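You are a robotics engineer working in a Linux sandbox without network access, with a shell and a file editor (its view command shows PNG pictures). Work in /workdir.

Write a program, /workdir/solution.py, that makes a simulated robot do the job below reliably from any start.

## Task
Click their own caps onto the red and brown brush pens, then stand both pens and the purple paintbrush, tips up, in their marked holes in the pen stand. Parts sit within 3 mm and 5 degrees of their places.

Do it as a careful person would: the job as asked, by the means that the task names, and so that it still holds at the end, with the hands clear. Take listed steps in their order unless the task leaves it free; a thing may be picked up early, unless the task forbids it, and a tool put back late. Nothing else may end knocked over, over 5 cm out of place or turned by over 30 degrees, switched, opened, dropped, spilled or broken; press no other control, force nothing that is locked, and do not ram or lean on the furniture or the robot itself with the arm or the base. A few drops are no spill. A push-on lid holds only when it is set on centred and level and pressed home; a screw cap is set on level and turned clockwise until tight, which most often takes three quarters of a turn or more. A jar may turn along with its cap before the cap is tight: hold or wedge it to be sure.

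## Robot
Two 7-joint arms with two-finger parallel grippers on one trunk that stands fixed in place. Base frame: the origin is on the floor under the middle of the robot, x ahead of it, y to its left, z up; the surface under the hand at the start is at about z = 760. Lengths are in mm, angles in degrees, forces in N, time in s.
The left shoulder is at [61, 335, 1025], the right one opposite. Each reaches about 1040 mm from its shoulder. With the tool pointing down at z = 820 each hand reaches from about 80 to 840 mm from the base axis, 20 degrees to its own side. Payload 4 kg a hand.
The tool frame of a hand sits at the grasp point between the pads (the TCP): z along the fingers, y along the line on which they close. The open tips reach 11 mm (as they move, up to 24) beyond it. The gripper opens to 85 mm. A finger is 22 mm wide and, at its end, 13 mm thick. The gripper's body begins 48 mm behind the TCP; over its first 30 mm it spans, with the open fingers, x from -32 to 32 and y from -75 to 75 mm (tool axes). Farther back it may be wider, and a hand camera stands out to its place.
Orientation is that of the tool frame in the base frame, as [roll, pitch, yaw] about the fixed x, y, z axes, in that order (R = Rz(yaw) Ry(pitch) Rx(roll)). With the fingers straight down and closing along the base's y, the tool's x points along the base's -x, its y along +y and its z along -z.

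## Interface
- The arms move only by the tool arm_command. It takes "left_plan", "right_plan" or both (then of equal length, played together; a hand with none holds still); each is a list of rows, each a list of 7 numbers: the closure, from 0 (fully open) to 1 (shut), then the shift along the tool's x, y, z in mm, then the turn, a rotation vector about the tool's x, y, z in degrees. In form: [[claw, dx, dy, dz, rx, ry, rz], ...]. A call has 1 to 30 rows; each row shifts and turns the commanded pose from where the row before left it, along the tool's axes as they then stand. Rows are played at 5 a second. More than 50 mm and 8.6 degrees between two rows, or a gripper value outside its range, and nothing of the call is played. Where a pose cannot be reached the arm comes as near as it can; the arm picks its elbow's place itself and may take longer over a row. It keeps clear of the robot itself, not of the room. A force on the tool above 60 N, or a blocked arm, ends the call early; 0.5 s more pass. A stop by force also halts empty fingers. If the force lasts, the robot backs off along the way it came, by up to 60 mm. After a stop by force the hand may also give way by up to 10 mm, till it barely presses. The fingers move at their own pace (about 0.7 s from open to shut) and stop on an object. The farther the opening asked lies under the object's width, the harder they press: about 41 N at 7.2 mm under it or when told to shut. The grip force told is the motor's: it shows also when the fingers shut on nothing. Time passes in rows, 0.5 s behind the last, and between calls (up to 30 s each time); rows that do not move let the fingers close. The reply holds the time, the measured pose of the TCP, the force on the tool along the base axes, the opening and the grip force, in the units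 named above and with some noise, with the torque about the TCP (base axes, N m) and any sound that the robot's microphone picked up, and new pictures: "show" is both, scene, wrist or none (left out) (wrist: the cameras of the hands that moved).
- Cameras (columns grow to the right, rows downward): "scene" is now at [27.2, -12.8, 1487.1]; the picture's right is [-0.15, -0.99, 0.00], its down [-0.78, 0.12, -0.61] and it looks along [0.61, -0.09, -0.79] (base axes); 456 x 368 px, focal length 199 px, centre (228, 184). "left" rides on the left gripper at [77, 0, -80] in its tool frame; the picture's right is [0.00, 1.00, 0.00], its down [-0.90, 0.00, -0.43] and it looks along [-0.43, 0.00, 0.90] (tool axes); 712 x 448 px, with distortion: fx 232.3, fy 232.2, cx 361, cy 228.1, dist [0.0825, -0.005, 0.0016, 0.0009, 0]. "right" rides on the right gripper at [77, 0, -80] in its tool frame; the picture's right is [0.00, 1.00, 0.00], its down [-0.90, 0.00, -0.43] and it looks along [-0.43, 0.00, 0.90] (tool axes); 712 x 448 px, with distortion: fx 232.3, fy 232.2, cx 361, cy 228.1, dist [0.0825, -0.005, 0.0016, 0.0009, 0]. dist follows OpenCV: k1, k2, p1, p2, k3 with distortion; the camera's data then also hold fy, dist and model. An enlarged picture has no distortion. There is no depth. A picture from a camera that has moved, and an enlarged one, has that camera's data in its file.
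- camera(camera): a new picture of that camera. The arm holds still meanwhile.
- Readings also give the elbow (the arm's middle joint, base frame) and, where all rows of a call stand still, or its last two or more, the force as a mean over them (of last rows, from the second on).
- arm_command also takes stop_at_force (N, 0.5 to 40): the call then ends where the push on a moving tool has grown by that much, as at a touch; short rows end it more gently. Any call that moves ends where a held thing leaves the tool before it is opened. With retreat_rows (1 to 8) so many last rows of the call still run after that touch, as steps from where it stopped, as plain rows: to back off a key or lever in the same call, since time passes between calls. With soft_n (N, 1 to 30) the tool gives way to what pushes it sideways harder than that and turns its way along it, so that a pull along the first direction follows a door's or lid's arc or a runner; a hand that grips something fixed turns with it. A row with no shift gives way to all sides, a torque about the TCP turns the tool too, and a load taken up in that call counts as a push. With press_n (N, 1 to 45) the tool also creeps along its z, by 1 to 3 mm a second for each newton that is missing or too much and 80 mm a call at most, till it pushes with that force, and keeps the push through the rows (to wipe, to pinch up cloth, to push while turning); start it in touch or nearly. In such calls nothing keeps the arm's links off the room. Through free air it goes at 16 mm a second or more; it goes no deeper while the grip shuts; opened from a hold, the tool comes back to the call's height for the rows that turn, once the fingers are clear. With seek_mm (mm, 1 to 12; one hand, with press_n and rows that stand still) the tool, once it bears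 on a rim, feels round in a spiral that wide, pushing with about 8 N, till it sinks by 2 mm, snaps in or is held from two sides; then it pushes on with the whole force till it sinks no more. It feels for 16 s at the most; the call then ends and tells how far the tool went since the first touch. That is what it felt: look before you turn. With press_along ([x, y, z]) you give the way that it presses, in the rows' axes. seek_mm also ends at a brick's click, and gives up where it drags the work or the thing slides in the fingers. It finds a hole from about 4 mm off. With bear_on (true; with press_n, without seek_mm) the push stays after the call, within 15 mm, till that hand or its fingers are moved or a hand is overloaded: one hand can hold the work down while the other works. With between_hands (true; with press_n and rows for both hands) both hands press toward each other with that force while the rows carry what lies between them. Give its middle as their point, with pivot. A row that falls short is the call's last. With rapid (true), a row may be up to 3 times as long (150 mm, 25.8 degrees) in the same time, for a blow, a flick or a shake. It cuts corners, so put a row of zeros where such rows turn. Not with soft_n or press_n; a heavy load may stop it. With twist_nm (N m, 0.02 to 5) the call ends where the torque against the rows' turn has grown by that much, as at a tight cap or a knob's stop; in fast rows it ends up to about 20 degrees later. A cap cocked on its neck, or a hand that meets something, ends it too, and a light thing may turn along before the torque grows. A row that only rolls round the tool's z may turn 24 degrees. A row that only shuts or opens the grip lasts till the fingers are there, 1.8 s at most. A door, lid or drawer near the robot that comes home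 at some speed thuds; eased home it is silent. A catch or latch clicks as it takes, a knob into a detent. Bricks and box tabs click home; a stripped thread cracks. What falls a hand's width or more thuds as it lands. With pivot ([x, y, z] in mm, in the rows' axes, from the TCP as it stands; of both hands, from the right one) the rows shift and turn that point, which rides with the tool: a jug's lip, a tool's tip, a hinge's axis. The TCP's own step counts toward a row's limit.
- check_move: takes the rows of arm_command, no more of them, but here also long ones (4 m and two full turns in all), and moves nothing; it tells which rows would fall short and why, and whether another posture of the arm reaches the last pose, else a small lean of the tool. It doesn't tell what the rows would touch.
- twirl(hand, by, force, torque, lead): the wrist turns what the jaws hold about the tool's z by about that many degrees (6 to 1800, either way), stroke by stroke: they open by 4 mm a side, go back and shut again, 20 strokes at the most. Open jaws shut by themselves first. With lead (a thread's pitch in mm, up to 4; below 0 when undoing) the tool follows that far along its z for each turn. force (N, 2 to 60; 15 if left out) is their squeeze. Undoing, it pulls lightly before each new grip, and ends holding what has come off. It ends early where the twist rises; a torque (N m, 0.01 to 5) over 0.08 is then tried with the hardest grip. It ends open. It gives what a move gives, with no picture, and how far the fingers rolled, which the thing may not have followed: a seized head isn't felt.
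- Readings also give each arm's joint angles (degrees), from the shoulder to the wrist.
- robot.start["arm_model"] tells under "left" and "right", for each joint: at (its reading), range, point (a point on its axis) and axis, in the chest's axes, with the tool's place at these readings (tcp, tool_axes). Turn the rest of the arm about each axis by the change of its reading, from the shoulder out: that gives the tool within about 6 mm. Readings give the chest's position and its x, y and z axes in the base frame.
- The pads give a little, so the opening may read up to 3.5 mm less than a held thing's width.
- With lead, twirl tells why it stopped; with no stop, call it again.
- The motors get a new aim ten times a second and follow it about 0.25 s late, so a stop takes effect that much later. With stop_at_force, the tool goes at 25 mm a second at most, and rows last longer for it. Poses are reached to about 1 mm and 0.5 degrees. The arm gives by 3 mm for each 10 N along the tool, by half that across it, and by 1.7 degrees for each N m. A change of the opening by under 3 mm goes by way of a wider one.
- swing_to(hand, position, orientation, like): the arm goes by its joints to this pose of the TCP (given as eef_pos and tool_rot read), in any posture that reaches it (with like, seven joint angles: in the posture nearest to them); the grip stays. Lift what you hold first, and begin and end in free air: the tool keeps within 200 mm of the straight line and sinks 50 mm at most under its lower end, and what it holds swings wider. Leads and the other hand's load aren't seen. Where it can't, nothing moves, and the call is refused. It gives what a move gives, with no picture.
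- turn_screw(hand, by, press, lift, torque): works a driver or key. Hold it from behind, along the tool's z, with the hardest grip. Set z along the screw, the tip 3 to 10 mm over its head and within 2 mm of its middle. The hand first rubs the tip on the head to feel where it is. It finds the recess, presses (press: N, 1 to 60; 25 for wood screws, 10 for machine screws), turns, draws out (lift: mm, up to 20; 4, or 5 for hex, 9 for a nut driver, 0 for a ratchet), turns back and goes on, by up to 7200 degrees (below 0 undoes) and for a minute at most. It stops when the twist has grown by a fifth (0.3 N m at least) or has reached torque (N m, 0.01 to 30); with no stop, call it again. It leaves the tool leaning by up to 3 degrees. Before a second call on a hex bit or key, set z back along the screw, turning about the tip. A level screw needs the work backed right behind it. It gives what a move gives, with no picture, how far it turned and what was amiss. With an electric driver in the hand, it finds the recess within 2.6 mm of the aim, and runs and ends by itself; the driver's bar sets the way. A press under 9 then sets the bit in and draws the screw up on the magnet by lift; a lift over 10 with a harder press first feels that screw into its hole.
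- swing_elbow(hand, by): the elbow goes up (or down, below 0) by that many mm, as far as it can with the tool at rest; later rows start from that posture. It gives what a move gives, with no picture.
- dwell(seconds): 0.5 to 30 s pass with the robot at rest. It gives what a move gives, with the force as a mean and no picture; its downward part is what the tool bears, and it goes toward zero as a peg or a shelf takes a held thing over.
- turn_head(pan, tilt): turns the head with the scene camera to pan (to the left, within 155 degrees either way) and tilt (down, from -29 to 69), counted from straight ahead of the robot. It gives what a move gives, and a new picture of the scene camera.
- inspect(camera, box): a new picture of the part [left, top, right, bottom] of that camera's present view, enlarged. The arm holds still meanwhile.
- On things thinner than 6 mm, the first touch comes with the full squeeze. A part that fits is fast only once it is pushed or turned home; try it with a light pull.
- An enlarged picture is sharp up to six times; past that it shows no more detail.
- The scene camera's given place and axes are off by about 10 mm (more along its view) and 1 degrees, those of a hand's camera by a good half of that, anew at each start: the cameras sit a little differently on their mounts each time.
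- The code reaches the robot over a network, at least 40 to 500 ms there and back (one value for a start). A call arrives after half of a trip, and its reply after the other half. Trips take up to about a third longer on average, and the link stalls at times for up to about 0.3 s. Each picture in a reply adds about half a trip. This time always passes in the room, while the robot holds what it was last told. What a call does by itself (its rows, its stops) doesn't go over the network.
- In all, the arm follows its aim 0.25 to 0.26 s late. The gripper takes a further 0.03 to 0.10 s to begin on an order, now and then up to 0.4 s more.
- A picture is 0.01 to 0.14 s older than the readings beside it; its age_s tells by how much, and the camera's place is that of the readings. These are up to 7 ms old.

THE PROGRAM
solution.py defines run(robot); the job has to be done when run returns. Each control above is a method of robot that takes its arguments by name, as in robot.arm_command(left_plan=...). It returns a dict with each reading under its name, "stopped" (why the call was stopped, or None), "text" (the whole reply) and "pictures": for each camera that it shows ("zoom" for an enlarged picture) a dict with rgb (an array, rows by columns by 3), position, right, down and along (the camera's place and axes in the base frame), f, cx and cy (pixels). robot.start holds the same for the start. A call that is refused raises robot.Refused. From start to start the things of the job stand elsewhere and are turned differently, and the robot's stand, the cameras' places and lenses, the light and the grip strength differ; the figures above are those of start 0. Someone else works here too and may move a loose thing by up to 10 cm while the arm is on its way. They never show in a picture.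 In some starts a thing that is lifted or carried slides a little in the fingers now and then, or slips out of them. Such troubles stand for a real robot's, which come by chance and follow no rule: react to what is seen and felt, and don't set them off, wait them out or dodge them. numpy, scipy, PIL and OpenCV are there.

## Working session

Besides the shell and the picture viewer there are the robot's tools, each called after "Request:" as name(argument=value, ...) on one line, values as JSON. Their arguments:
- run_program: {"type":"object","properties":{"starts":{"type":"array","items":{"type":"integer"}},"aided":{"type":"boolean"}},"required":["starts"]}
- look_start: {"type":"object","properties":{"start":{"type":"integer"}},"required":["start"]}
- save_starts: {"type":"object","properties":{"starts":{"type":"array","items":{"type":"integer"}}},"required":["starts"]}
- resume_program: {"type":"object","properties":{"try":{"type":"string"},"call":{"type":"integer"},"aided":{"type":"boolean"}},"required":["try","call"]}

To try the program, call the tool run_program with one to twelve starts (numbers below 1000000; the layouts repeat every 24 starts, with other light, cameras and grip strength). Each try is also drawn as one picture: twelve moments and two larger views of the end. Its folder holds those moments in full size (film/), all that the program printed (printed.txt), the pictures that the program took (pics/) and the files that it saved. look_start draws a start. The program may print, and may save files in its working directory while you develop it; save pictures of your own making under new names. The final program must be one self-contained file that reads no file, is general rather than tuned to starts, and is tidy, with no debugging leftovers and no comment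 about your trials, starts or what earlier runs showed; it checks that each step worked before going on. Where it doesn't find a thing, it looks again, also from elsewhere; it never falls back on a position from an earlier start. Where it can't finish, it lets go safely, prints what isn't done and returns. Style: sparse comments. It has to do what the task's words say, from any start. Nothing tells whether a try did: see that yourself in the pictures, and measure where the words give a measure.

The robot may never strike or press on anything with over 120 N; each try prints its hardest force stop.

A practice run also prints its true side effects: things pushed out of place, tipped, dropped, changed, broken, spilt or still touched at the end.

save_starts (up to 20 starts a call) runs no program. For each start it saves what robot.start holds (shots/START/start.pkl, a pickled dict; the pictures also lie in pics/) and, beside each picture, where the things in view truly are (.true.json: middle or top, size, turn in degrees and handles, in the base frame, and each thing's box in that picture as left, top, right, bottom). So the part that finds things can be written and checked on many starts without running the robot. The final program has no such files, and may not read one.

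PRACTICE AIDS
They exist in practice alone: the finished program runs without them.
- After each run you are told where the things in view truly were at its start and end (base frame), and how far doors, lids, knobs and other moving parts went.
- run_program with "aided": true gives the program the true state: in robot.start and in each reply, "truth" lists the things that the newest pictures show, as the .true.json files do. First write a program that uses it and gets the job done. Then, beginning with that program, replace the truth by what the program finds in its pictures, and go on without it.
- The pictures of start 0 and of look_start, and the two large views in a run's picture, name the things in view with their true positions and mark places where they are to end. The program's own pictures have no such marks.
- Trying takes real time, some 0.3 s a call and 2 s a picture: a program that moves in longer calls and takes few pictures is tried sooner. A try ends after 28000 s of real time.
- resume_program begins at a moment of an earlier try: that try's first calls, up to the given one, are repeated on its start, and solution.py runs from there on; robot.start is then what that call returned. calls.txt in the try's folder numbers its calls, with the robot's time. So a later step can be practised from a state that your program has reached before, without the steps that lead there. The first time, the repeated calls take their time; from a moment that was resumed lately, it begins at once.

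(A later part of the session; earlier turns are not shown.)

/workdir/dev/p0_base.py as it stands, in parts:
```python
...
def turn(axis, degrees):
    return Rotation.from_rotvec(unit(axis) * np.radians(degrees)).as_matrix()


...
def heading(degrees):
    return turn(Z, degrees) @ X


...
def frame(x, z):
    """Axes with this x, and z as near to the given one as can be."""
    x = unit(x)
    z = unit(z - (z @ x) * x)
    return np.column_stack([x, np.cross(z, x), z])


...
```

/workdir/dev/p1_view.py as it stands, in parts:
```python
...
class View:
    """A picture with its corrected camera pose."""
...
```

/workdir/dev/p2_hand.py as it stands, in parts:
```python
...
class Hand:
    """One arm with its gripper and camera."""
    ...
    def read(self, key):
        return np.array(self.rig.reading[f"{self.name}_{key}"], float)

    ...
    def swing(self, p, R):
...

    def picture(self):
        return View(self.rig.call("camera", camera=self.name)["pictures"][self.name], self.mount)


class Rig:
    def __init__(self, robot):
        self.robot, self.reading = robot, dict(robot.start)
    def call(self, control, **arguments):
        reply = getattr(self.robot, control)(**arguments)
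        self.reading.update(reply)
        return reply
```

View /workdir/runs/008_start3/film.png

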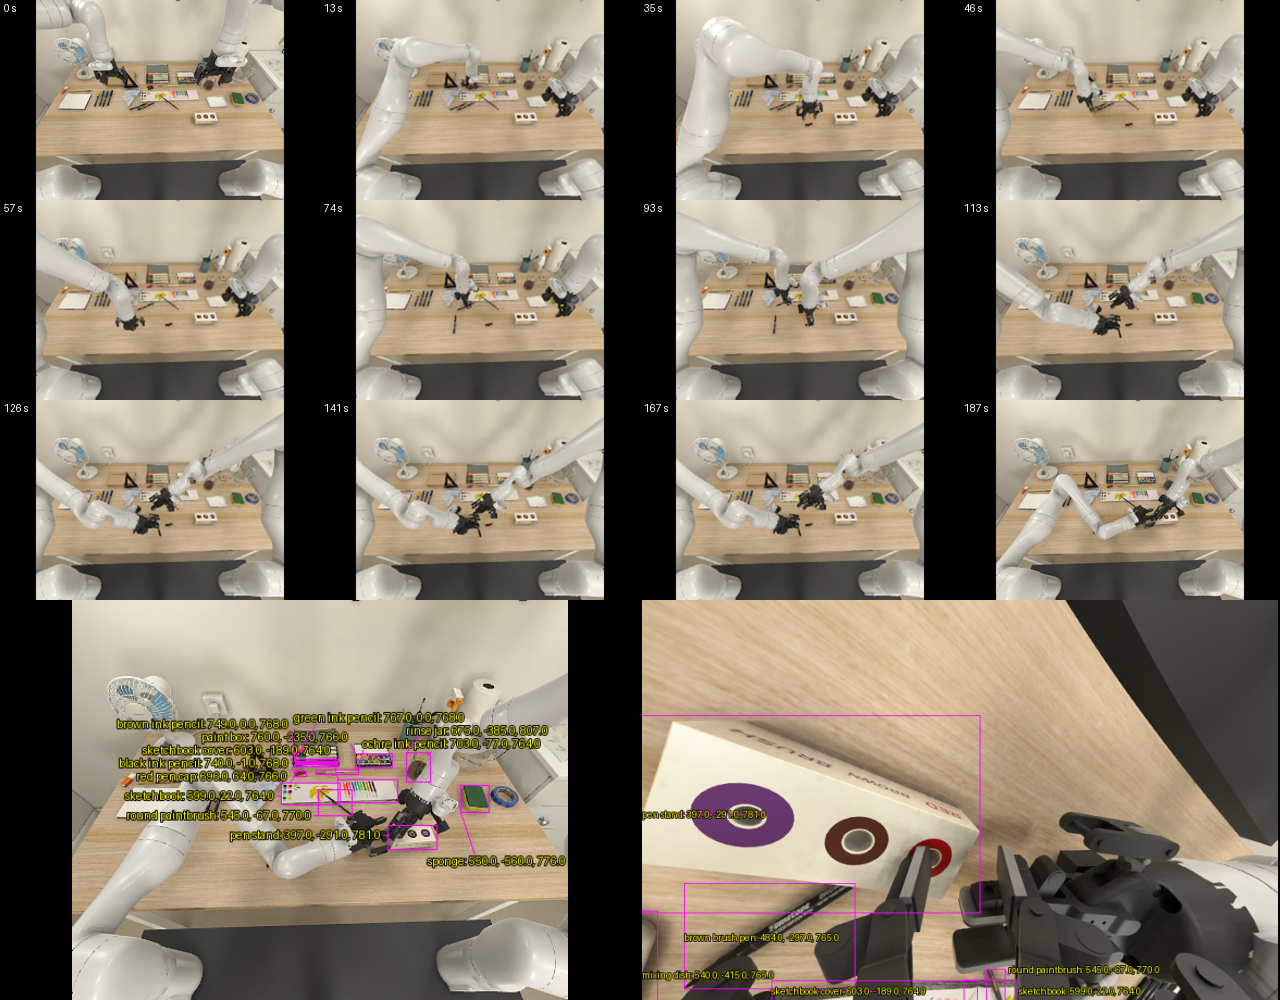

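```bash
cd /workdir; cat >> dev/p2_hand.py <<'E'
E
python3 - <<'E'
s=open('/workdir/dev/p2_hand.py').read()
s=s.replace('''    def picture(self):
        return View(self.rig.call("camera", camera=self.name)["pictures"][self.name], self.mount)
''','''    def picture(self):
        return View(self.rig.call("camera", camera=self.name)["pictures"][self.name], self.mount)

    def enlarged(self, box):
        return View(self.rig.call("inspect", camera=self.name, box=box)["pictures"]["zoom"], self.mount)
''')
open('/workdir/dev/p2_hand.py','w').write(s)
E
cat > dev/x6.py <<'E'
import pickle
PIXEL_ORIGIN=0.5
np.set_printoptions(precision=2,suppress=True,linewidth=200)
def down(yaw): return frame(heading(yaw),-Z)
CAM=np.array([77,0,-79.5]); GAZE=np.array([-.4305,0,.9026])
def run(robot):
    rig=Rig(robot); L=Hand(rig,'left'); Rr=Hand(rig,'right'); log=[]
    T={t['name']:t for t in robot.start['truth']}
    def keep(tag,h): log.append((tag,h.name,dict(rig.reading)))
    def gaze(h,c,yaw,pitch,dist,gz=GAZE):
        R=down(yaw)@turn(Y,pitch); p=np.array(c,float)-R@(gz*dist+CAM)
        ok=h.swing(p,R)
        if not ok: print('fail',h.name,c,yaw,pitch,p)
        return ok
    for h,o in ((Rr,L),(L,Rr)):
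        s=h.chain.side
        print(o.swing(np.array([380,-s*400,1000.]),down(180-s*45)))
        for yaw,pitch,dist in [(0,0,300),(0,20,240),(0,-18,250),(50,0,220),(90,20,270),(135,-10,230),(180,0,270)]:
            if gaze(h,[500,s*150,760],180+s*yaw,pitch,dist):
                h.picture(); keep('cal',h)
        for c,pitch in ([[(330,s*300,760),20],[(630,s*300,760),0]]+([[(630,0,760),0],[(330,0,760),20]] if s>0 else [])):
            if gaze(h,c,180,pitch,320):
                h.enlarged([183,96,539,320]); keep('tile',h)
                if c[0]==630 and c[1]: h.picture(); keep('full',h)
    for n,yaw,pitch in [('red brush pen',294,0),('round paintbrush',405,0),('red pen cap',200,-15)]:
        R=down(yaw)@turn(Y,pitch)
        if L.swing(np.array(T[n]['centre'])+[0,0,85.],R): L.enlarged([201,100,521,340]); keep(n,L)
        else: print('fail',n)
    pickle.dump((T,log),open('log.pkl','wb'))
E
cat dev/p0_base.py dev/p1_view.py dev/p2_hand.py dev/x6.py > solution.py
```

```text
(no output)
```

Request:
run_program(starts=[0,1,2,5,6,7,11,12,13,15,16,21], aided=true)

```text
start 0: the program ran to its end; ended at 104 s after 50 calls; force stops 0; side effects: none; picture: runs/009_start0/film.png
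truly, at the start (base frame, mm): red brush pen middle [511.0, 88.0, 765.0], turned -156.0 degrees; brown brush pen middle [510.0, 58.0, 765.0], turned -156.0 degrees; round paintbrush middle [540.0, -147.0, 770.0], turned -70.0 degrees; red pen cap middle [696.0, 14.0, 766.0], turned 18.0 degrees; brown pen cap middle [675.0, 19.0, 767.0], turned 21.0 degrees; pen stand middle [400.0, -340.0, 781.0], turned -90.0 degrees; stained paper towel middle [613.0, 148.0, 764.0]; sketchbook cover middle [598.0, -269.0, 764.0], turned to -0.0 degrees (shut 180.0, open 0.0); black brush pen middle [586.0, 299.0, 766.0], turned -94.0 degrees; blue brush pen middle [580.0, 329.0, 766.0], turned -94.0 degrees; sketchbook middle [595.0, -57.0, 764.0], turned -89.0 degrees; black pen cap middle [637.0, 297.0, 767.0], turned -94.0 degrees; green brush pen middle [586.0, 357.0, 766.0], turned -91.0 degrees; blue pen cap middle [631.0, 328.0, 767.0], turned -94.0 degrees; set square middle [763.0, 158.0, 785.0], turned -87.0 degrees; yellow brush pen middle [580.0, 389.0, 766.0], turned -92.0 degrees
truly, at the end (base frame, mm): red brush pen middle [511.0, 88.0, 765.0], turned -156.0 degrees; brown brush pen middle [510.0, 58.0, 765.0], turned -156.0 degrees; round paintbrush middle [540.0, -147.0, 770.0], turned -70.0 degrees; red pen cap middle [696.0, 14.0, 766.0], turned 18.0 degrees; brown pen cap middle [675.0, 19.0, 767.0], turned 21.0 degrees; black ink pencil middle [740.0, -51.0, 768.0], turned 0.0 degrees; brown ink pencil middle [749.0, -50.0, 768.0], turned 0.0 degrees; green ink pencil middle [767.0, -50.0, 768.0], turned 0.0 degrees; lime ink pencil middle [776.0, -49.0, 768.0], turned 0.0 degrees; teal ink pencil middle [785.0, -51.0, 768.0], turned -180.0 degrees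; pencil tin middle [790.0, -50.0, 765.0], turned -90.0 degrees; blue ink pencil middle [795.0, -49.0, 768.0], turned -180.0 degrees; sketchbook middle [595.0, -57.0, 764.0], turned -89.0 degrees; indigo ink pencil middle [804.0, -49.0, 768.0], turned 0.0 degrees; pink ink pencil middle [813.0, -51.0, 768.0], turned 0.0 degrees; red ink pencil middle [822.0, -48.0, 768.0], turned -180.0 degrees
truly, parts that move: sketchbook cover turns from 180 (shut) to 0 (open) degrees: -0 at the start, -0 to -0 on the way, -0 at the end
True
True

start 1: the program ran to its end; ended at 100 s after 50 calls; force stops 0; side effects: none; picture: runs/009_start1/film.png
truly, at the start (base frame, mm): red brush pen middle [561.0, 187.0, 765.0], turned -156.0 degrees; brown brush pen middle [562.0, 134.0, 765.0], turned -154.0 degrees; round paintbrush middle [590.0, -45.0, 770.0], turned -70.0 degrees; red pen cap middle [746.0, 114.0, 766.0], turned 17.0 degrees; brown pen cap middle [727.0, 100.0, 767.0], turned 23.0 degrees; pen stand middle [450.0, -240.0, 781.0], turned -90.0 degrees; sketchbook cover middle [646.0, -168.0, 764.0], turned to -0.0 degrees (shut 180.0, open 0.0); mixing dish middle [590.0, -365.0, 765.0], turned -86.0 degrees; stained paper towel middle [663.0, 248.0, 764.0]; black brush pen middle [637.0, 399.0, 766.0], turned -94.0 degrees; rinse jar middle [725.0, -335.0, 807.0], turned -90.0 degrees; blue brush pen middle [631.0, 429.0, 766.0], turned -94.0 degrees; green brush pen middle [637.0, 457.0, 766.0], turned -91.0 degrees; black pen cap middle [687.0, 397.0, 767.0], turned -94.0 degrees; blue pen cap middle [681.0, 428.0, 767.0], turned -94.0 degrees; yellow brush pen middle [631.0, 489.0, 766.0], turned -92.0 degrees
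truly, at the end (base frame, mm): red brush pen middle [561.0, 187.0, 765.0], turned -156.0 degrees; brown brush pen middle [562.0, 134.0, 765.0], turned -154.0 degrees; round paintbrush middle [590.0, -45.0, 770.0], turned -70.0 degrees; red pen cap middle [746.0, 114.0, 766.0], turned 17.0 degrees; brown pen cap middle [727.0, 100.0, 767.0], turned 23.0 degrees; black ink pencil middle [790.0, 49.0, 768.0], turned 0.0 degrees; brown ink pencil middle [799.0, 50.0, 768.0], turned 0.0 degrees; green ink pencil middle [817.0, 50.0, 768.0], turned 0.0 degrees; lime ink pencil middle [826.0, 51.0, 768.0], turned 0.0 degrees; teal ink pencil middle [835.0, 49.0, 768.0], turned 180.0 degrees; pencil tin middle [840.0, 50.0, 765.0], turned -90.0 degrees; blue ink pencil middle [845.0, 51.0, 768.0], turned 180.0 degrees; sketchbook middle [645.0, 44.0, 764.0], turned -90.0 degrees; indigo ink pencil middle [854.0, 51.0, 768.0], turned 0.0 degrees; pink ink pencil middle [863.0, 49.0, 768.0], turned 0.0 degrees; red ink pencil middle [872.0, 51.0, 768.0], turned 180.0 degrees
truly, parts that move: sketchbook cover turns from 180 (shut) to 0 (open) degrees: -0 at the start, -0 to -0 on the way, -0 at the end; supply box lid turns from 0 (shut) to 125 (open) degrees: -0 at the start, -0 to -0 on the way, -0 at the end
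True
True

start 2: the program ran to its end; ended at 98 s after 50 calls; force stops 0; side effects: none; picture: runs/009_start2/film.png
truly, at the start (base frame, mm): red brush pen middle [511.0, 137.0, 765.0], turned -156.0 degrees; brown brush pen middle [506.0, 111.0, 765.0], turned -157.0 degrees; round paintbrush middle [544.0, -73.0, 770.0], turned -67.0 degrees; red pen cap middle [696.0, 64.0, 766.0], turned 17.0 degrees; brown pen cap middle [669.0, 70.0, 767.0], turned 21.0 degrees; pen stand middle [400.0, -290.0, 781.0], turned -90.0 degrees; sketchbook cover middle [607.0, -193.0, 764.0], turned to -0.0 degrees (shut 180.0, open 0.0); mixing dish middle [540.0, -415.0, 765.0], turned -86.0 degrees; rinse jar middle [675.0, -385.0, 807.0], turned -90.0 degrees; ochre paint cake middle [746.0, -246.0, 769.0], turned -90.0 degrees; sienna paint cake middle [746.0, -268.0, 769.0], turned -89.0 degrees; green paint cake middle [746.0, -224.0, 769.0], turned -88.0 degrees; grey paint cake middle [746.0, -290.0, 769.0], turned -92.0 degrees; emerald paint cake middle [746.0, -202.0, 769.0], turned -91.0 degrees; sky paint cake middle [746.0, -180.0, 769.0], turned -89.0 degrees; paint box middle [760.0, -235.0, 766.0], turned -90.0 degrees
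truly, at the end (base frame, mm): red brush pen middle [511.0, 137.0, 765.0], turned -156.0 degrees; brown brush pen middle [506.0, 111.0, 765.0], turned -157.0 degrees; round paintbrush middle [544.0, -73.0, 770.0], turned -67.0 degrees; red pen cap middle [696.0, 64.0, 766.0], turned 17.0 degrees; brown pen cap middle [669.0, 70.0, 767.0], turned 21.0 degrees; black ink pencil middle [740.0, -1.0, 768.0], turned 0.0 degrees; brown ink pencil middle [749.0, 0.0, 768.0], turned 0.0 degrees; green ink pencil middle [767.0, 0.0, 768.0], turned 0.0 degrees; lime ink pencil middle [776.0, 1.0, 768.0], turned 0.0 degrees; sketchbook middle [595.0, 18.0, 764.0], turned -87.0 degrees; teal ink pencil middle [785.0, -1.0, 768.0], turned 180.0 degrees; pencil tin middle [790.0, 0.0, 765.0], turned -90.0 degrees; blue ink pencil middle [795.0, 1.0, 768.0], turned 180.0 degrees; indigo ink pencil middle [804.0, 1.0, 768.0], turned 0.0 degrees; pink ink pencil middle [813.0, -1.0, 768.0], turned 0.0 degrees; red ink pencil middle [822.0, 1.0, 768.0], turned 180.0 degrees
truly, parts that move: sketchbook cover turns from 180 (shut) to 0 (open) degrees: -0 at the start, -0 to -0 on the way, -0 at the end
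True
True

start 5: the program ran to its end; ended at 102 s after 50 calls; force stops 0; side effects: none; picture: runs/009_start5/film.png
truly, at the start (base frame, mm): red brush pen middle [561.0, 137.0, 765.0], turned -156.0 degrees; brown brush pen middle [556.0, 96.0, 765.0], turned -156.0 degrees; round paintbrush middle [594.0, -73.0, 770.0], turned -67.0 degrees; red pen cap middle [746.0, 64.0, 766.0], turned 17.0 degrees; brown pen cap middle [720.0, 57.0, 767.0], turned 21.0 degrees; pen stand middle [450.0, -290.0, 781.0], turned -90.0 degrees; stained paper towel middle [663.0, 198.0, 764.0]; sketchbook middle [645.0, 18.0, 764.0], turned -87.0 degrees; sketchbook cover middle [657.0, -193.0, 764.0], turned to -0.0 degrees (shut 180.0, open 0.0); black brush pen middle [637.0, 349.0, 766.0], turned -94.0 degrees; blue brush pen middle [631.0, 379.0, 766.0], turned -94.0 degrees; mixing dish middle [590.0, -415.0, 765.0], turned -86.0 degrees; green brush pen middle [637.0, 407.0, 766.0], turned -91.0 degrees; black pen cap middle [687.0, 347.0, 767.0], turned -94.0 degrees; blue pen cap middle [681.0, 378.0, 767.0], turned -94.0 degrees; yellow brush pen middle [631.0, 439.0, 766.0], turned -92.0 degrees
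truly, at the end (base frame, mm): red brush pen middle [561.0, 137.0, 765.0], turned -156.0 degrees; brown brush pen middle [556.0, 96.0, 765.0], turned -156.0 degrees; round paintbrush middle [594.0, -73.0, 770.0], turned -67.0 degrees; red pen cap middle [746.0, 64.0, 766.0], turned 17.0 degrees; brown pen cap middle [720.0, 57.0, 767.0], turned 21.0 degrees; black ink pencil middle [790.0, -1.0, 768.0], turned 0.0 degrees; brown ink pencil middle [799.0, 0.0, 768.0], turned 0.0 degrees; green ink pencil middle [817.0, 0.0, 768.0], turned 0.0 degrees; lime ink pencil middle [826.0, 1.0, 768.0], turned 0.0 degrees; sketchbook middle [645.0, 18.0, 764.0], turned -87.0 degrees; teal ink pencil middle [835.0, -1.0, 768.0], turned 180.0 degrees; pencil tin middle [840.0, 0.0, 765.0], turned -90.0 degrees; blue ink pencil middle [845.0, 1.0, 768.0], turned 180.0 degrees; indigo ink pencil middle [854.0, 1.0, 768.0], turned 0.0 degrees; pink ink pencil middle [863.0, -1.0, 768.0], turned 0.0 degrees; red ink pencil middle [872.0, 1.0, 768.0], turned 180.0 degrees
truly, parts that move: sketchbook cover turns from 180 (shut) to 0 (open) degrees: -0 at the start, -0 to -0 on the way, -0 at the end
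True
True

start 6: the program ran to its end; ended at 129 s after 50 calls; force stops 0; side effects: none; picture: runs/009_start6/film.png
truly, at the start (base frame, mm): red brush pen middle [511.0, 287.0, 765.0], turned -156.0 degrees; brown brush pen middle [512.0, 234.0, 765.0], turned -153.0 degrees; round paintbrush middle [540.0, 80.0, 770.0], turned -71.0 degrees; red pen cap middle [696.0, 214.0, 766.0], turned 17.0 degrees; brown pen cap middle [677.0, 204.0, 767.0], turned 25.0 degrees; pen stand middle [400.0, -140.0, 781.0], turned -90.0 degrees; black brush pen middle [587.0, 499.0, 766.0], turned -94.0 degrees; blue brush pen middle [581.0, 529.0, 766.0], turned -94.0 degrees; green brush pen middle [587.0, 557.0, 766.0], turned -91.0 degrees; stained paper towel middle [613.0, 348.0, 764.0]; black pen cap middle [637.0, 497.0, 767.0], turned -94.0 degrees; yellow brush pen middle [581.0, 589.0, 766.0], turned -92.0 degrees; blue pen cap middle [631.0, 528.0, 767.0], turned -94.0 degrees; green pen cap middle [637.0, 558.0, 767.0], turned -91.0 degrees; yellow pen cap middle [631.0, 589.0, 767.0], turned -92.0 degrees; sketchbook cover middle [595.0, -43.0, 764.0], turned to -0.0 degrees (shut 180.0, open 0.0)
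truly, at the end (base frame, mm): red brush pen middle [511.0, 287.0, 765.0], turned -156.0 degrees; brown brush pen middle [512.0, 234.0, 765.0], turned -153.0 degrees; round paintbrush middle [540.0, 80.0, 770.0], turned -71.0 degrees; red pen cap middle [696.0, 214.0, 766.0], turned 17.0 degrees; brown pen cap middle [677.0, 204.0, 767.0], turned 25.0 degrees; black ink pencil middle [740.0, 149.0, 768.0], turned 0.0 degrees; brown ink pencil middle [749.0, 150.0, 768.0], turned 0.0 degrees; green ink pencil middle [767.0, 150.0, 768.0], turned 0.0 degrees; lime ink pencil middle [776.0, 151.0, 768.0], turned 0.0 degrees; sketchbook middle [597.0, 168.0, 764.0], turned -91.0 degrees; teal ink pencil middle [785.0, 149.0, 768.0], turned 180.0 degrees; pencil tin middle [790.0, 150.0, 765.0], turned -90.0 degrees; blue ink pencil middle [795.0, 151.0, 768.0], turned 180.0 degrees; indigo ink pencil middle [804.0, 151.0, 768.0], turned 0.0 degrees; pink ink pencil middle [813.0, 149.0, 768.0], turned 0.0 degrees; red ink pencil middle [822.0, 151.0, 768.0], turned 180.0 degrees
truly, parts that move: sketchbook cover turns from 180 (shut) to 0 (open) degrees: -0 at the start, -0 to -0 on the way, -0 at the end; water mister trigger turns from 0 (shut) to 20 (open) degrees: -0 at the start, -0 to -0 on the way, -0 at the end; supply box lid turns from 0 (shut) to 125 (open) degrees: -0 at the start, -0 to -0 on the way, -0 at the end
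True
True

start 7: the program ran to its end; ended at 101 s after 50 calls; force stops 0; side effects: none; picture: runs/009_start7/film.png
truly, at the start (base frame, mm): red brush pen middle [511.0, 87.0, 765.0], turned -156.0 degrees; brown brush pen middle [509.0, 36.0, 765.0], turned -153.0 degrees; round paintbrush middle [544.0, -123.0, 770.0], turned -67.0 degrees; red pen cap middle [696.0, 14.0, 766.0], turned 17.0 degrees; brown pen cap middle [674.0, 5.0, 767.0], turned 24.0 degrees; pen stand middle [400.0, -340.0, 781.0], turned -90.0 degrees; sketchbook cover middle [607.0, -243.0, 764.0], turned to -0.0 degrees (shut 180.0, open 0.0); stained paper towel middle [613.0, 148.0, 764.0]; mixing dish middle [540.0, -465.0, 765.0], turned -86.0 degrees; black brush pen middle [587.0, 299.0, 766.0], turned -94.0 degrees; rinse jar middle [675.0, -435.0, 807.0], turned -90.0 degrees; blue brush pen middle [581.0, 329.0, 766.0], turned -94.0 degrees; sketchbook middle [595.0, -32.0, 764.0], turned -87.0 degrees; green brush pen middle [587.0, 357.0, 766.0], turned -91.0 degrees; black pen cap middle [637.0, 297.0, 767.0], turned -94.0 degrees; blue pen cap middle [631.0, 328.0, 767.0], turned -94.0 degrees
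truly, at the end (base frame, mm): red brush pen middle [511.0, 87.0, 765.0], turned -156.0 degrees; brown brush pen middle [509.0, 36.0, 765.0], turned -153.0 degrees; round paintbrush middle [544.0, -123.0, 770.0], turned -67.0 degrees; red pen cap middle [696.0, 14.0, 766.0], turned 17.0 degrees; brown pen cap middle [674.0, 5.0, 767.0], turned 24.0 degrees; black ink pencil middle [740.0, -51.0, 768.0], turned 0.0 degrees; brown ink pencil middle [749.0, -50.0, 768.0], turned 0.0 degrees; green ink pencil middle [767.0, -50.0, 768.0], turned 0.0 degrees; lime ink pencil middle [776.0, -49.0, 768.0], turned 0.0 degrees; sketchbook middle [595.0, -32.0, 764.0], turned -87.0 degrees; teal ink pencil middle [785.0, -51.0, 768.0], turned 180.0 degrees; pencil tin middle [790.0, -50.0, 765.0], turned -90.0 degrees; blue ink pencil middle [795.0, -49.0, 768.0], turned 180.0 degrees; indigo ink pencil middle [804.0, -49.0, 768.0], turned 0.0 degrees; pink ink pencil middle [813.0, -51.0, 768.0], turned 0.0 degrees; red ink pencil middle [822.0, -49.0, 768.0], turned 180.0 degrees
truly, parts that move: sketchbook cover turns from 180 (shut) to 0 (open) degrees: -0 at the start, -0 to -0 on the way, -0 at the end
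True
True

start 11: the program ran to its end; ended at 104 s after 50 calls; force stops 0; side effects: none; picture: runs/009_start11/film.png
truly, at the start (base frame, mm): red brush pen middle [511.0, 187.0, 765.0], turned -156.0 degrees; brown brush pen middle [512.0, 134.0, 765.0], turned -153.0 degrees; round paintbrush middle [544.0, -23.0, 770.0], turned -67.0 degrees; red pen cap middle [696.0, 114.0, 766.0], turned 17.0 degrees; brown pen cap middle [677.0, 104.0, 767.0], turned 25.0 degrees; pen stand middle [400.0, -240.0, 781.0], turned -90.0 degrees; sketchbook cover middle [607.0, -143.0, 764.0], turned to -0.0 degrees (shut 180.0, open 0.0); sketchbook middle [595.0, 68.0, 764.0], turned -87.0 degrees; stained paper towel middle [613.0, 248.0, 764.0]; mixing dish middle [540.0, -365.0, 765.0], turned -86.0 degrees; rinse jar middle [675.0, -335.0, 807.0], turned -90.0 degrees; ochre ink pencil middle [703.0, -27.0, 764.0], turned 3.0 degrees; black brush pen middle [587.0, 399.0, 766.0], turned -94.0 degrees; sky paint cake middle [746.0, -130.0, 769.0], turned -89.0 degrees; emerald paint cake middle [746.0, -152.0, 769.0], turned -91.0 degrees; green paint cake middle [746.0, -174.0, 769.0], turned -88.0 degrees
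truly, at the end (base frame, mm): red brush pen middle [511.0, 187.0, 765.0], turned -156.0 degrees; brown brush pen middle [512.0, 134.0, 765.0], turned -153.0 degrees; round paintbrush middle [544.0, -23.0, 770.0], turned -67.0 degrees; red pen cap middle [696.0, 114.0, 766.0], turned 17.0 degrees; brown pen cap middle [677.0, 104.0, 767.0], turned 25.0 degrees; black ink pencil middle [740.0, 49.0, 768.0], turned 0.0 degrees; brown ink pencil middle [749.0, 50.0, 768.0], turned 0.0 degrees; green ink pencil middle [767.0, 50.0, 768.0], turned 0.0 degrees; lime ink pencil middle [776.0, 51.0, 768.0], turned 0.0 degrees; sketchbook middle [595.0, 68.0, 764.0], turned -87.0 degrees; teal ink pencil middle [785.0, 49.0, 768.0], turned 180.0 degrees; pencil tin middle [790.0, 50.0, 765.0], turned -90.0 degrees; blue ink pencil middle [795.0, 51.0, 768.0], turned 180.0 degrees; indigo ink pencil middle [804.0, 51.0, 768.0], turned 0.0 degrees; pink ink pencil middle [813.0, 49.0, 768.0], turned 0.0 degrees; red ink pencil middle [822.0, 51.0, 768.0], turned 180.0 degrees
truly, parts that move: sketchbook cover turns from 180 (shut) to 0 (open) degrees: -0 at the start, -0 to -0 on the way, -0 at the end
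True
True

start 12: the program ran to its end; ended at 118 s after 50 calls; force stops 0; side effects: none; picture: runs/009_start12/film.png
truly, at the start (base frame, mm): red brush pen middle [511.0, 137.0, 765.0], turned -156.0 degrees; brown brush pen middle [512.0, 84.0, 765.0], turned -153.0 degrees; round paintbrush middle [544.0, -73.0, 770.0], turned -67.0 degrees; red pen cap middle [696.0, 64.0, 766.0], turned 17.0 degrees; brown pen cap middle [677.0, 54.0, 767.0], turned 25.0 degrees; pen stand middle [400.0, -290.0, 781.0], turned -90.0 degrees; sketchbook cover middle [607.0, -193.0, 764.0], turned to -0.0 degrees (shut 180.0, open 0.0); sketchbook middle [595.0, 18.0, 764.0], turned -87.0 degrees; stained paper towel middle [613.0, 198.0, 764.0]; black brush pen middle [587.0, 349.0, 766.0], turned -94.0 degrees; ochre ink pencil middle [703.0, -77.0, 764.0], turned 3.0 degrees; mixing dish middle [540.0, -415.0, 765.0], turned -86.0 degrees; blue brush pen middle [581.0, 379.0, 766.0], turned -94.0 degrees; sky paint cake middle [746.0, -180.0, 769.0], turned -89.0 degrees; rinse jar middle [675.0, -385.0, 807.0], turned -90.0 degrees; black pen cap middle [637.0, 347.0, 767.0], turned -94.0 degrees
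truly, at the end (base frame, mm): red brush pen middle [511.0, 137.0, 765.0], turned -156.0 degrees; brown brush pen middle [512.0, 84.0, 765.0], turned -153.0 degrees; round paintbrush middle [544.0, -73.0, 770.0], turned -67.0 degrees; red pen cap middle [696.0, 64.0, 766.0], turned 17.0 degrees; brown pen cap middle [677.0, 54.0, 767.0], turned 25.0 degrees; black ink pencil middle [740.0, -1.0, 768.0], turned 0.0 degrees; brown ink pencil middle [749.0, 0.0, 768.0], turned 0.0 degrees; green ink pencil middle [767.0, 0.0, 768.0], turned 0.0 degrees; lime ink pencil middle [776.0, 1.0, 768.0], turned 0.0 degrees; sketchbook middle [595.0, 18.0, 764.0], turned -87.0 degrees; teal ink pencil middle [785.0, -1.0, 768.0], turned 180.0 degrees; pencil tin middle [790.0, 0.0, 765.0], turned -90.0 degrees; blue ink pencil middle [795.0, 1.0, 768.0], turned 180.0 degrees; indigo ink pencil middle [804.0, 1.0, 768.0], turned 0.0 degrees; pink ink pencil middle [813.0, -1.0, 768.0], turned 0.0 degrees; red ink pencil middle [822.0, 1.0, 768.0], turned 180.0 degrees
truly, parts that move: sketchbook cover turns from 180 (shut) to 0 (open) degrees: -0 at the start, -0 to -0 on the way, -0 at the end
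True
True

start 13: the program ran to its end; ended at 115 s after 50 calls; force stops 0; side effects: none; picture: runs/009_start13/film.png
truly, at the start (base frame, mm): red brush pen middle [511.0, 87.0, 765.0], turned -156.0 degrees; brown brush pen middle [511.0, 34.0, 765.0], turned -153.0 degrees; round paintbrush middle [544.0, -123.0, 770.0], turned -67.0 degrees; red pen cap middle [696.0, 14.0, 766.0], turned 17.0 degrees; brown pen cap middle [677.0, 4.0, 767.0], turned 25.0 degrees; pen stand middle [400.0, -340.0, 781.0], turned -90.0 degrees; sketchbook cover middle [607.0, -243.0, 764.0], turned to -0.0 degrees (shut 180.0, open 0.0); stained paper towel middle [613.0, 148.0, 764.0]; black brush pen middle [587.0, 299.0, 766.0], turned -94.0 degrees; sketchbook middle [595.0, -32.0, 764.0], turned -87.0 degrees; rinse jar middle [675.0, -435.0, 807.0], turned -90.0 degrees; mixing dish middle [540.0, -465.0, 765.0], turned -86.0 degrees; blue brush pen middle [581.0, 329.0, 766.0], turned -94.0 degrees; ochre ink pencil middle [703.0, -127.0, 764.0], turned 3.0 degrees; black pen cap middle [637.0, 297.0, 767.0], turned -94.0 degrees; emerald paint cake middle [746.0, -252.0, 769.0], turned -91.0 degrees
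truly, at the end (base frame, mm): red brush pen middle [511.0, 87.0, 765.0], turned -156.0 degrees; brown brush pen middle [511.0, 34.0, 765.0], turned -153.0 degrees; round paintbrush middle [544.0, -123.0, 770.0], turned -67.0 degrees; red pen cap middle [696.0, 14.0, 766.0], turned 17.0 degrees; brown pen cap middle [677.0, 4.0, 767.0], turned 25.0 degrees; black ink pencil middle [740.0, -51.0, 768.0], turned 0.0 degrees; brown ink pencil middle [749.0, -50.0, 768.0], turned 0.0 degrees; green ink pencil middle [767.0, -50.0, 768.0], turned 0.0 degrees; lime ink pencil middle [776.0, -49.0, 768.0], turned 0.0 degrees; sketchbook middle [595.0, -32.0, 764.0], turned -87.0 degrees; teal ink pencil middle [785.0, -51.0, 768.0], turned 180.0 degrees; pencil tin middle [790.0, -50.0, 765.0], turned -90.0 degrees; blue ink pencil middle [795.0, -49.0, 768.0], turned 180.0 degrees; indigo ink pencil middle [804.0, -49.0, 768.0], turned 0.0 degrees; pink ink pencil middle [813.0, -51.0, 768.0], turned 0.0 degrees; red ink pencil middle [822.0, -49.0, 768.0], turned 180.0 degrees
truly, parts that move: sketchbook cover turns from 180 (shut) to 0 (open) degrees: -0 at the start, -0 to -0 on the way, -0 at the end
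True
True

start 15: the program ran to its end; ended at 113 s after 50 calls; force stops 0; side effects: none; picture: runs/009_start15/film.png
truly, at the start (base frame, mm): red brush pen middle [511.0, 238.0, 765.0], turned -156.0 degrees; brown brush pen middle [511.0, 184.0, 765.0], turned -153.0 degrees; round paintbrush middle [544.0, 27.0, 770.0], turned -67.0 degrees; red pen cap middle [696.0, 164.0, 766.0], turned 18.0 degrees; brown pen cap middle [677.0, 155.0, 767.0], turned 25.0 degrees; pen stand middle [400.0, -190.0, 781.0], turned -90.0 degrees; sketchbook cover middle [607.0, -93.0, 764.0], turned to -0.0 degrees (shut 180.0, open 0.0); stained paper towel middle [613.0, 298.0, 764.0]; sketchbook middle [595.0, 119.0, 764.0], turned -87.0 degrees; black brush pen middle [586.0, 449.0, 766.0], turned -94.0 degrees; blue brush pen middle [580.0, 479.0, 766.0], turned -94.0 degrees; mixing dish middle [540.0, -315.0, 765.0], turned -86.0 degrees; black pen cap middle [637.0, 447.0, 767.0], turned -94.0 degrees; green brush pen middle [586.0, 507.0, 766.0], turned -91.0 degrees; blue pen cap middle [631.0, 478.0, 767.0], turned -94.0 degrees; ochre ink pencil middle [703.0, 23.0, 764.0], turned 3.0 degrees
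truly, at the end (base frame, mm): red brush pen middle [511.0, 238.0, 765.0], turned -156.0 degrees; brown brush pen middle [511.0, 184.0, 765.0], turned -153.0 degrees; round paintbrush middle [544.0, 27.0, 770.0], turned -67.0 degrees; red pen cap middle [696.0, 164.0, 766.0], turned 18.0 degrees; brown pen cap middle [677.0, 155.0, 767.0], turned 25.0 degrees; black ink pencil middle [740.0, 99.0, 768.0], turned 0.0 degrees; brown ink pencil middle [749.0, 100.0, 768.0], turned 0.0 degrees; green ink pencil middle [767.0, 100.0, 768.0], turned 0.0 degrees; lime ink pencil middle [776.0, 101.0, 768.0], turned 0.0 degrees; sketchbook middle [595.0, 119.0, 764.0], turned -87.0 degrees; teal ink pencil middle [785.0, 99.0, 768.0], turned -180.0 degrees; pencil tin middle [790.0, 100.0, 765.0], turned -90.0 degrees; blue ink pencil middle [795.0, 101.0, 768.0], turned -180.0 degrees; indigo ink pencil middle [804.0, 101.0, 768.0], turned 0.0 degrees; pink ink pencil middle [813.0, 99.0, 768.0], turned 0.0 degrees; red ink pencil middle [822.0, 102.0, 768.0], turned -180.0 degrees
truly, parts that move: sketchbook cover turns from 180 (shut) to 0 (open) degrees: -0 at the start, -0 to -0 on the way, -0 at the end; supply box lid turns from 0 (shut) to 125 (open) degrees: -0 at the start, -0 to -0 on the way, -0 at the end
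True
True

start 16: the program ran to its end; ended at 102 s after 50 calls; force stops 0; side effects: none; picture: runs/009_start16/film.png
truly, at the start (base frame, mm): red brush pen middle [561.0, 137.0, 765.0], turned -156.0 degrees; brown brush pen middle [562.0, 84.0, 765.0], turned -153.0 degrees; round paintbrush middle [594.0, -73.0, 770.0], turned -67.0 degrees; red pen cap middle [746.0, 64.0, 766.0], turned 17.0 degrees; brown pen cap middle [727.0, 54.0, 767.0], turned 25.0 degrees; pen stand middle [450.0, -290.0, 781.0], turned -90.0 degrees; sketchbook cover middle [657.0, -193.0, 764.0], turned to -0.0 degrees (shut 180.0, open 0.0); mixing dish middle [590.0, -415.0, 765.0], turned -86.0 degrees; rinse jar middle [725.0, -385.0, 807.0], turned -90.0 degrees; stained paper towel middle [663.0, 198.0, 764.0]; sketchbook middle [645.0, 18.0, 764.0], turned -87.0 degrees; ochre paint cake middle [796.0, -246.0, 769.0], turned -90.0 degrees; green paint cake middle [796.0, -224.0, 769.0], turned -88.0 degrees; sienna paint cake middle [796.0, -268.0, 769.0], turned -89.0 degrees; emerald paint cake middle [796.0, -202.0, 769.0], turned -91.0 degrees; grey paint cake middle [796.0, -290.0, 769.0], turned -92.0 degrees
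truly, at the end (base frame, mm): red brush pen middle [561.0, 137.0, 765.0], turned -156.0 degrees; brown brush pen middle [562.0, 84.0, 765.0], turned -153.0 degrees; round paintbrush middle [594.0, -73.0, 770.0], turned -67.0 degrees; red pen cap middle [746.0, 64.0, 766.0], turned 17.0 degrees; brown pen cap middle [727.0, 54.0, 767.0], turned 25.0 degrees; black ink pencil middle [790.0, -1.0, 768.0], turned 0.0 degrees; brown ink pencil middle [799.0, 0.0, 768.0], turned 0.0 degrees; green ink pencil middle [817.0, 0.0, 768.0], turned 0.0 degrees; lime ink pencil middle [826.0, 1.0, 768.0], turned 0.0 degrees; sketchbook middle [645.0, 18.0, 764.0], turned -87.0 degrees; teal ink pencil middle [835.0, -1.0, 768.0], turned 180.0 degrees; pencil tin middle [840.0, 0.0, 765.0], turned -90.0 degrees; blue ink pencil middle [845.0, 1.0, 768.0], turned 180.0 degrees; indigo ink pencil middle [854.0, 1.0, 768.0], turned 0.0 degrees; pink ink pencil middle [863.0, -1.0, 768.0], turned 0.0 degrees; red ink pencil middle [872.0, 1.0, 768.0], turned 180.0 degrees
truly, parts that move: sketchbook cover turns from 180 (shut) to 0 (open) degrees: -0 at the start, -0 to -0 on the way, -0 at the end
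True
True

start 21: the program ran to its end; ended at 101 s after 50 calls; force stops 0; side effects: none; picture: runs/009_start21/film.png
truly, at the start (base frame, mm): red brush pen middle [511.0, 87.0, 765.0], turned -156.0 degrees; brown brush pen middle [511.0, 34.0, 765.0], turned -153.0 degrees; round paintbrush middle [544.0, -123.0, 770.0], turned -67.0 degrees; red pen cap middle [696.0, 14.0, 766.0], turned 17.0 degrees; brown pen cap middle [677.0, 4.0, 767.0], turned 25.0 degrees; stained paper towel middle [613.0, 148.0, 764.0]; black brush pen middle [587.0, 299.0, 766.0], turned -94.0 degrees; pen stand middle [400.0, -340.0, 781.0], turned -90.0 degrees; blue brush pen middle [581.0, 329.0, 766.0], turned -94.0 degrees; black pen cap middle [637.0, 297.0, 767.0], turned -94.0 degrees; blue pen cap middle [631.0, 328.0, 767.0], turned -94.0 degrees; green brush pen middle [587.0, 357.0, 766.0], turned -91.0 degrees; set square middle [763.0, 157.0, 785.0], turned -87.0 degrees; sketchbook cover middle [607.0, -243.0, 764.0], turned to -0.0 degrees (shut 180.0, open 0.0); sketchbook middle [595.0, -32.0, 764.0], turned -87.0 degrees; green pen cap middle [637.0, 358.0, 767.0], turned -91.0 degrees
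truly, at the end (base frame, mm): red brush pen middle [511.0, 87.0, 765.0], turned -156.0 degrees; brown brush pen middle [511.0, 34.0, 765.0], turned -153.0 degrees; round paintbrush middle [544.0, -123.0, 770.0], turned -67.0 degrees; red pen cap middle [696.0, 14.0, 766.0], turned 17.0 degrees; brown pen cap middle [677.0, 4.0, 767.0], turned 25.0 degrees; black ink pencil middle [740.0, -51.0, 768.0], turned 0.0 degrees; brown ink pencil middle [749.0, -50.0, 768.0], turned 0.0 degrees; green ink pencil middle [767.0, -50.0, 768.0], turned 0.0 degrees; lime ink pencil middle [776.0, -49.0, 768.0], turned 0.0 degrees; sketchbook middle [595.0, -32.0, 764.0], turned -87.0 degrees; teal ink pencil middle [785.0, -51.0, 768.0], turned 180.0 degrees; pencil tin middle [790.0, -50.0, 765.0], turned -90.0 degrees; blue ink pencil middle [795.0, -49.0, 768.0], turned 180.0 degrees; indigo ink pencil middle [804.0, -49.0, 768.0], turned 0.0 degrees; pink ink pencil middle [813.0, -51.0, 768.0], turned 0.0 degrees; red ink pencil middle [822.0, -49.0, 768.0], turned 180.0 degrees
truly, parts that move: sketchbook cover turns from 180 (shut) to 0 (open) degrees: -0 at the start, -0 to -0 on the way, -0 at the end
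True
True
```

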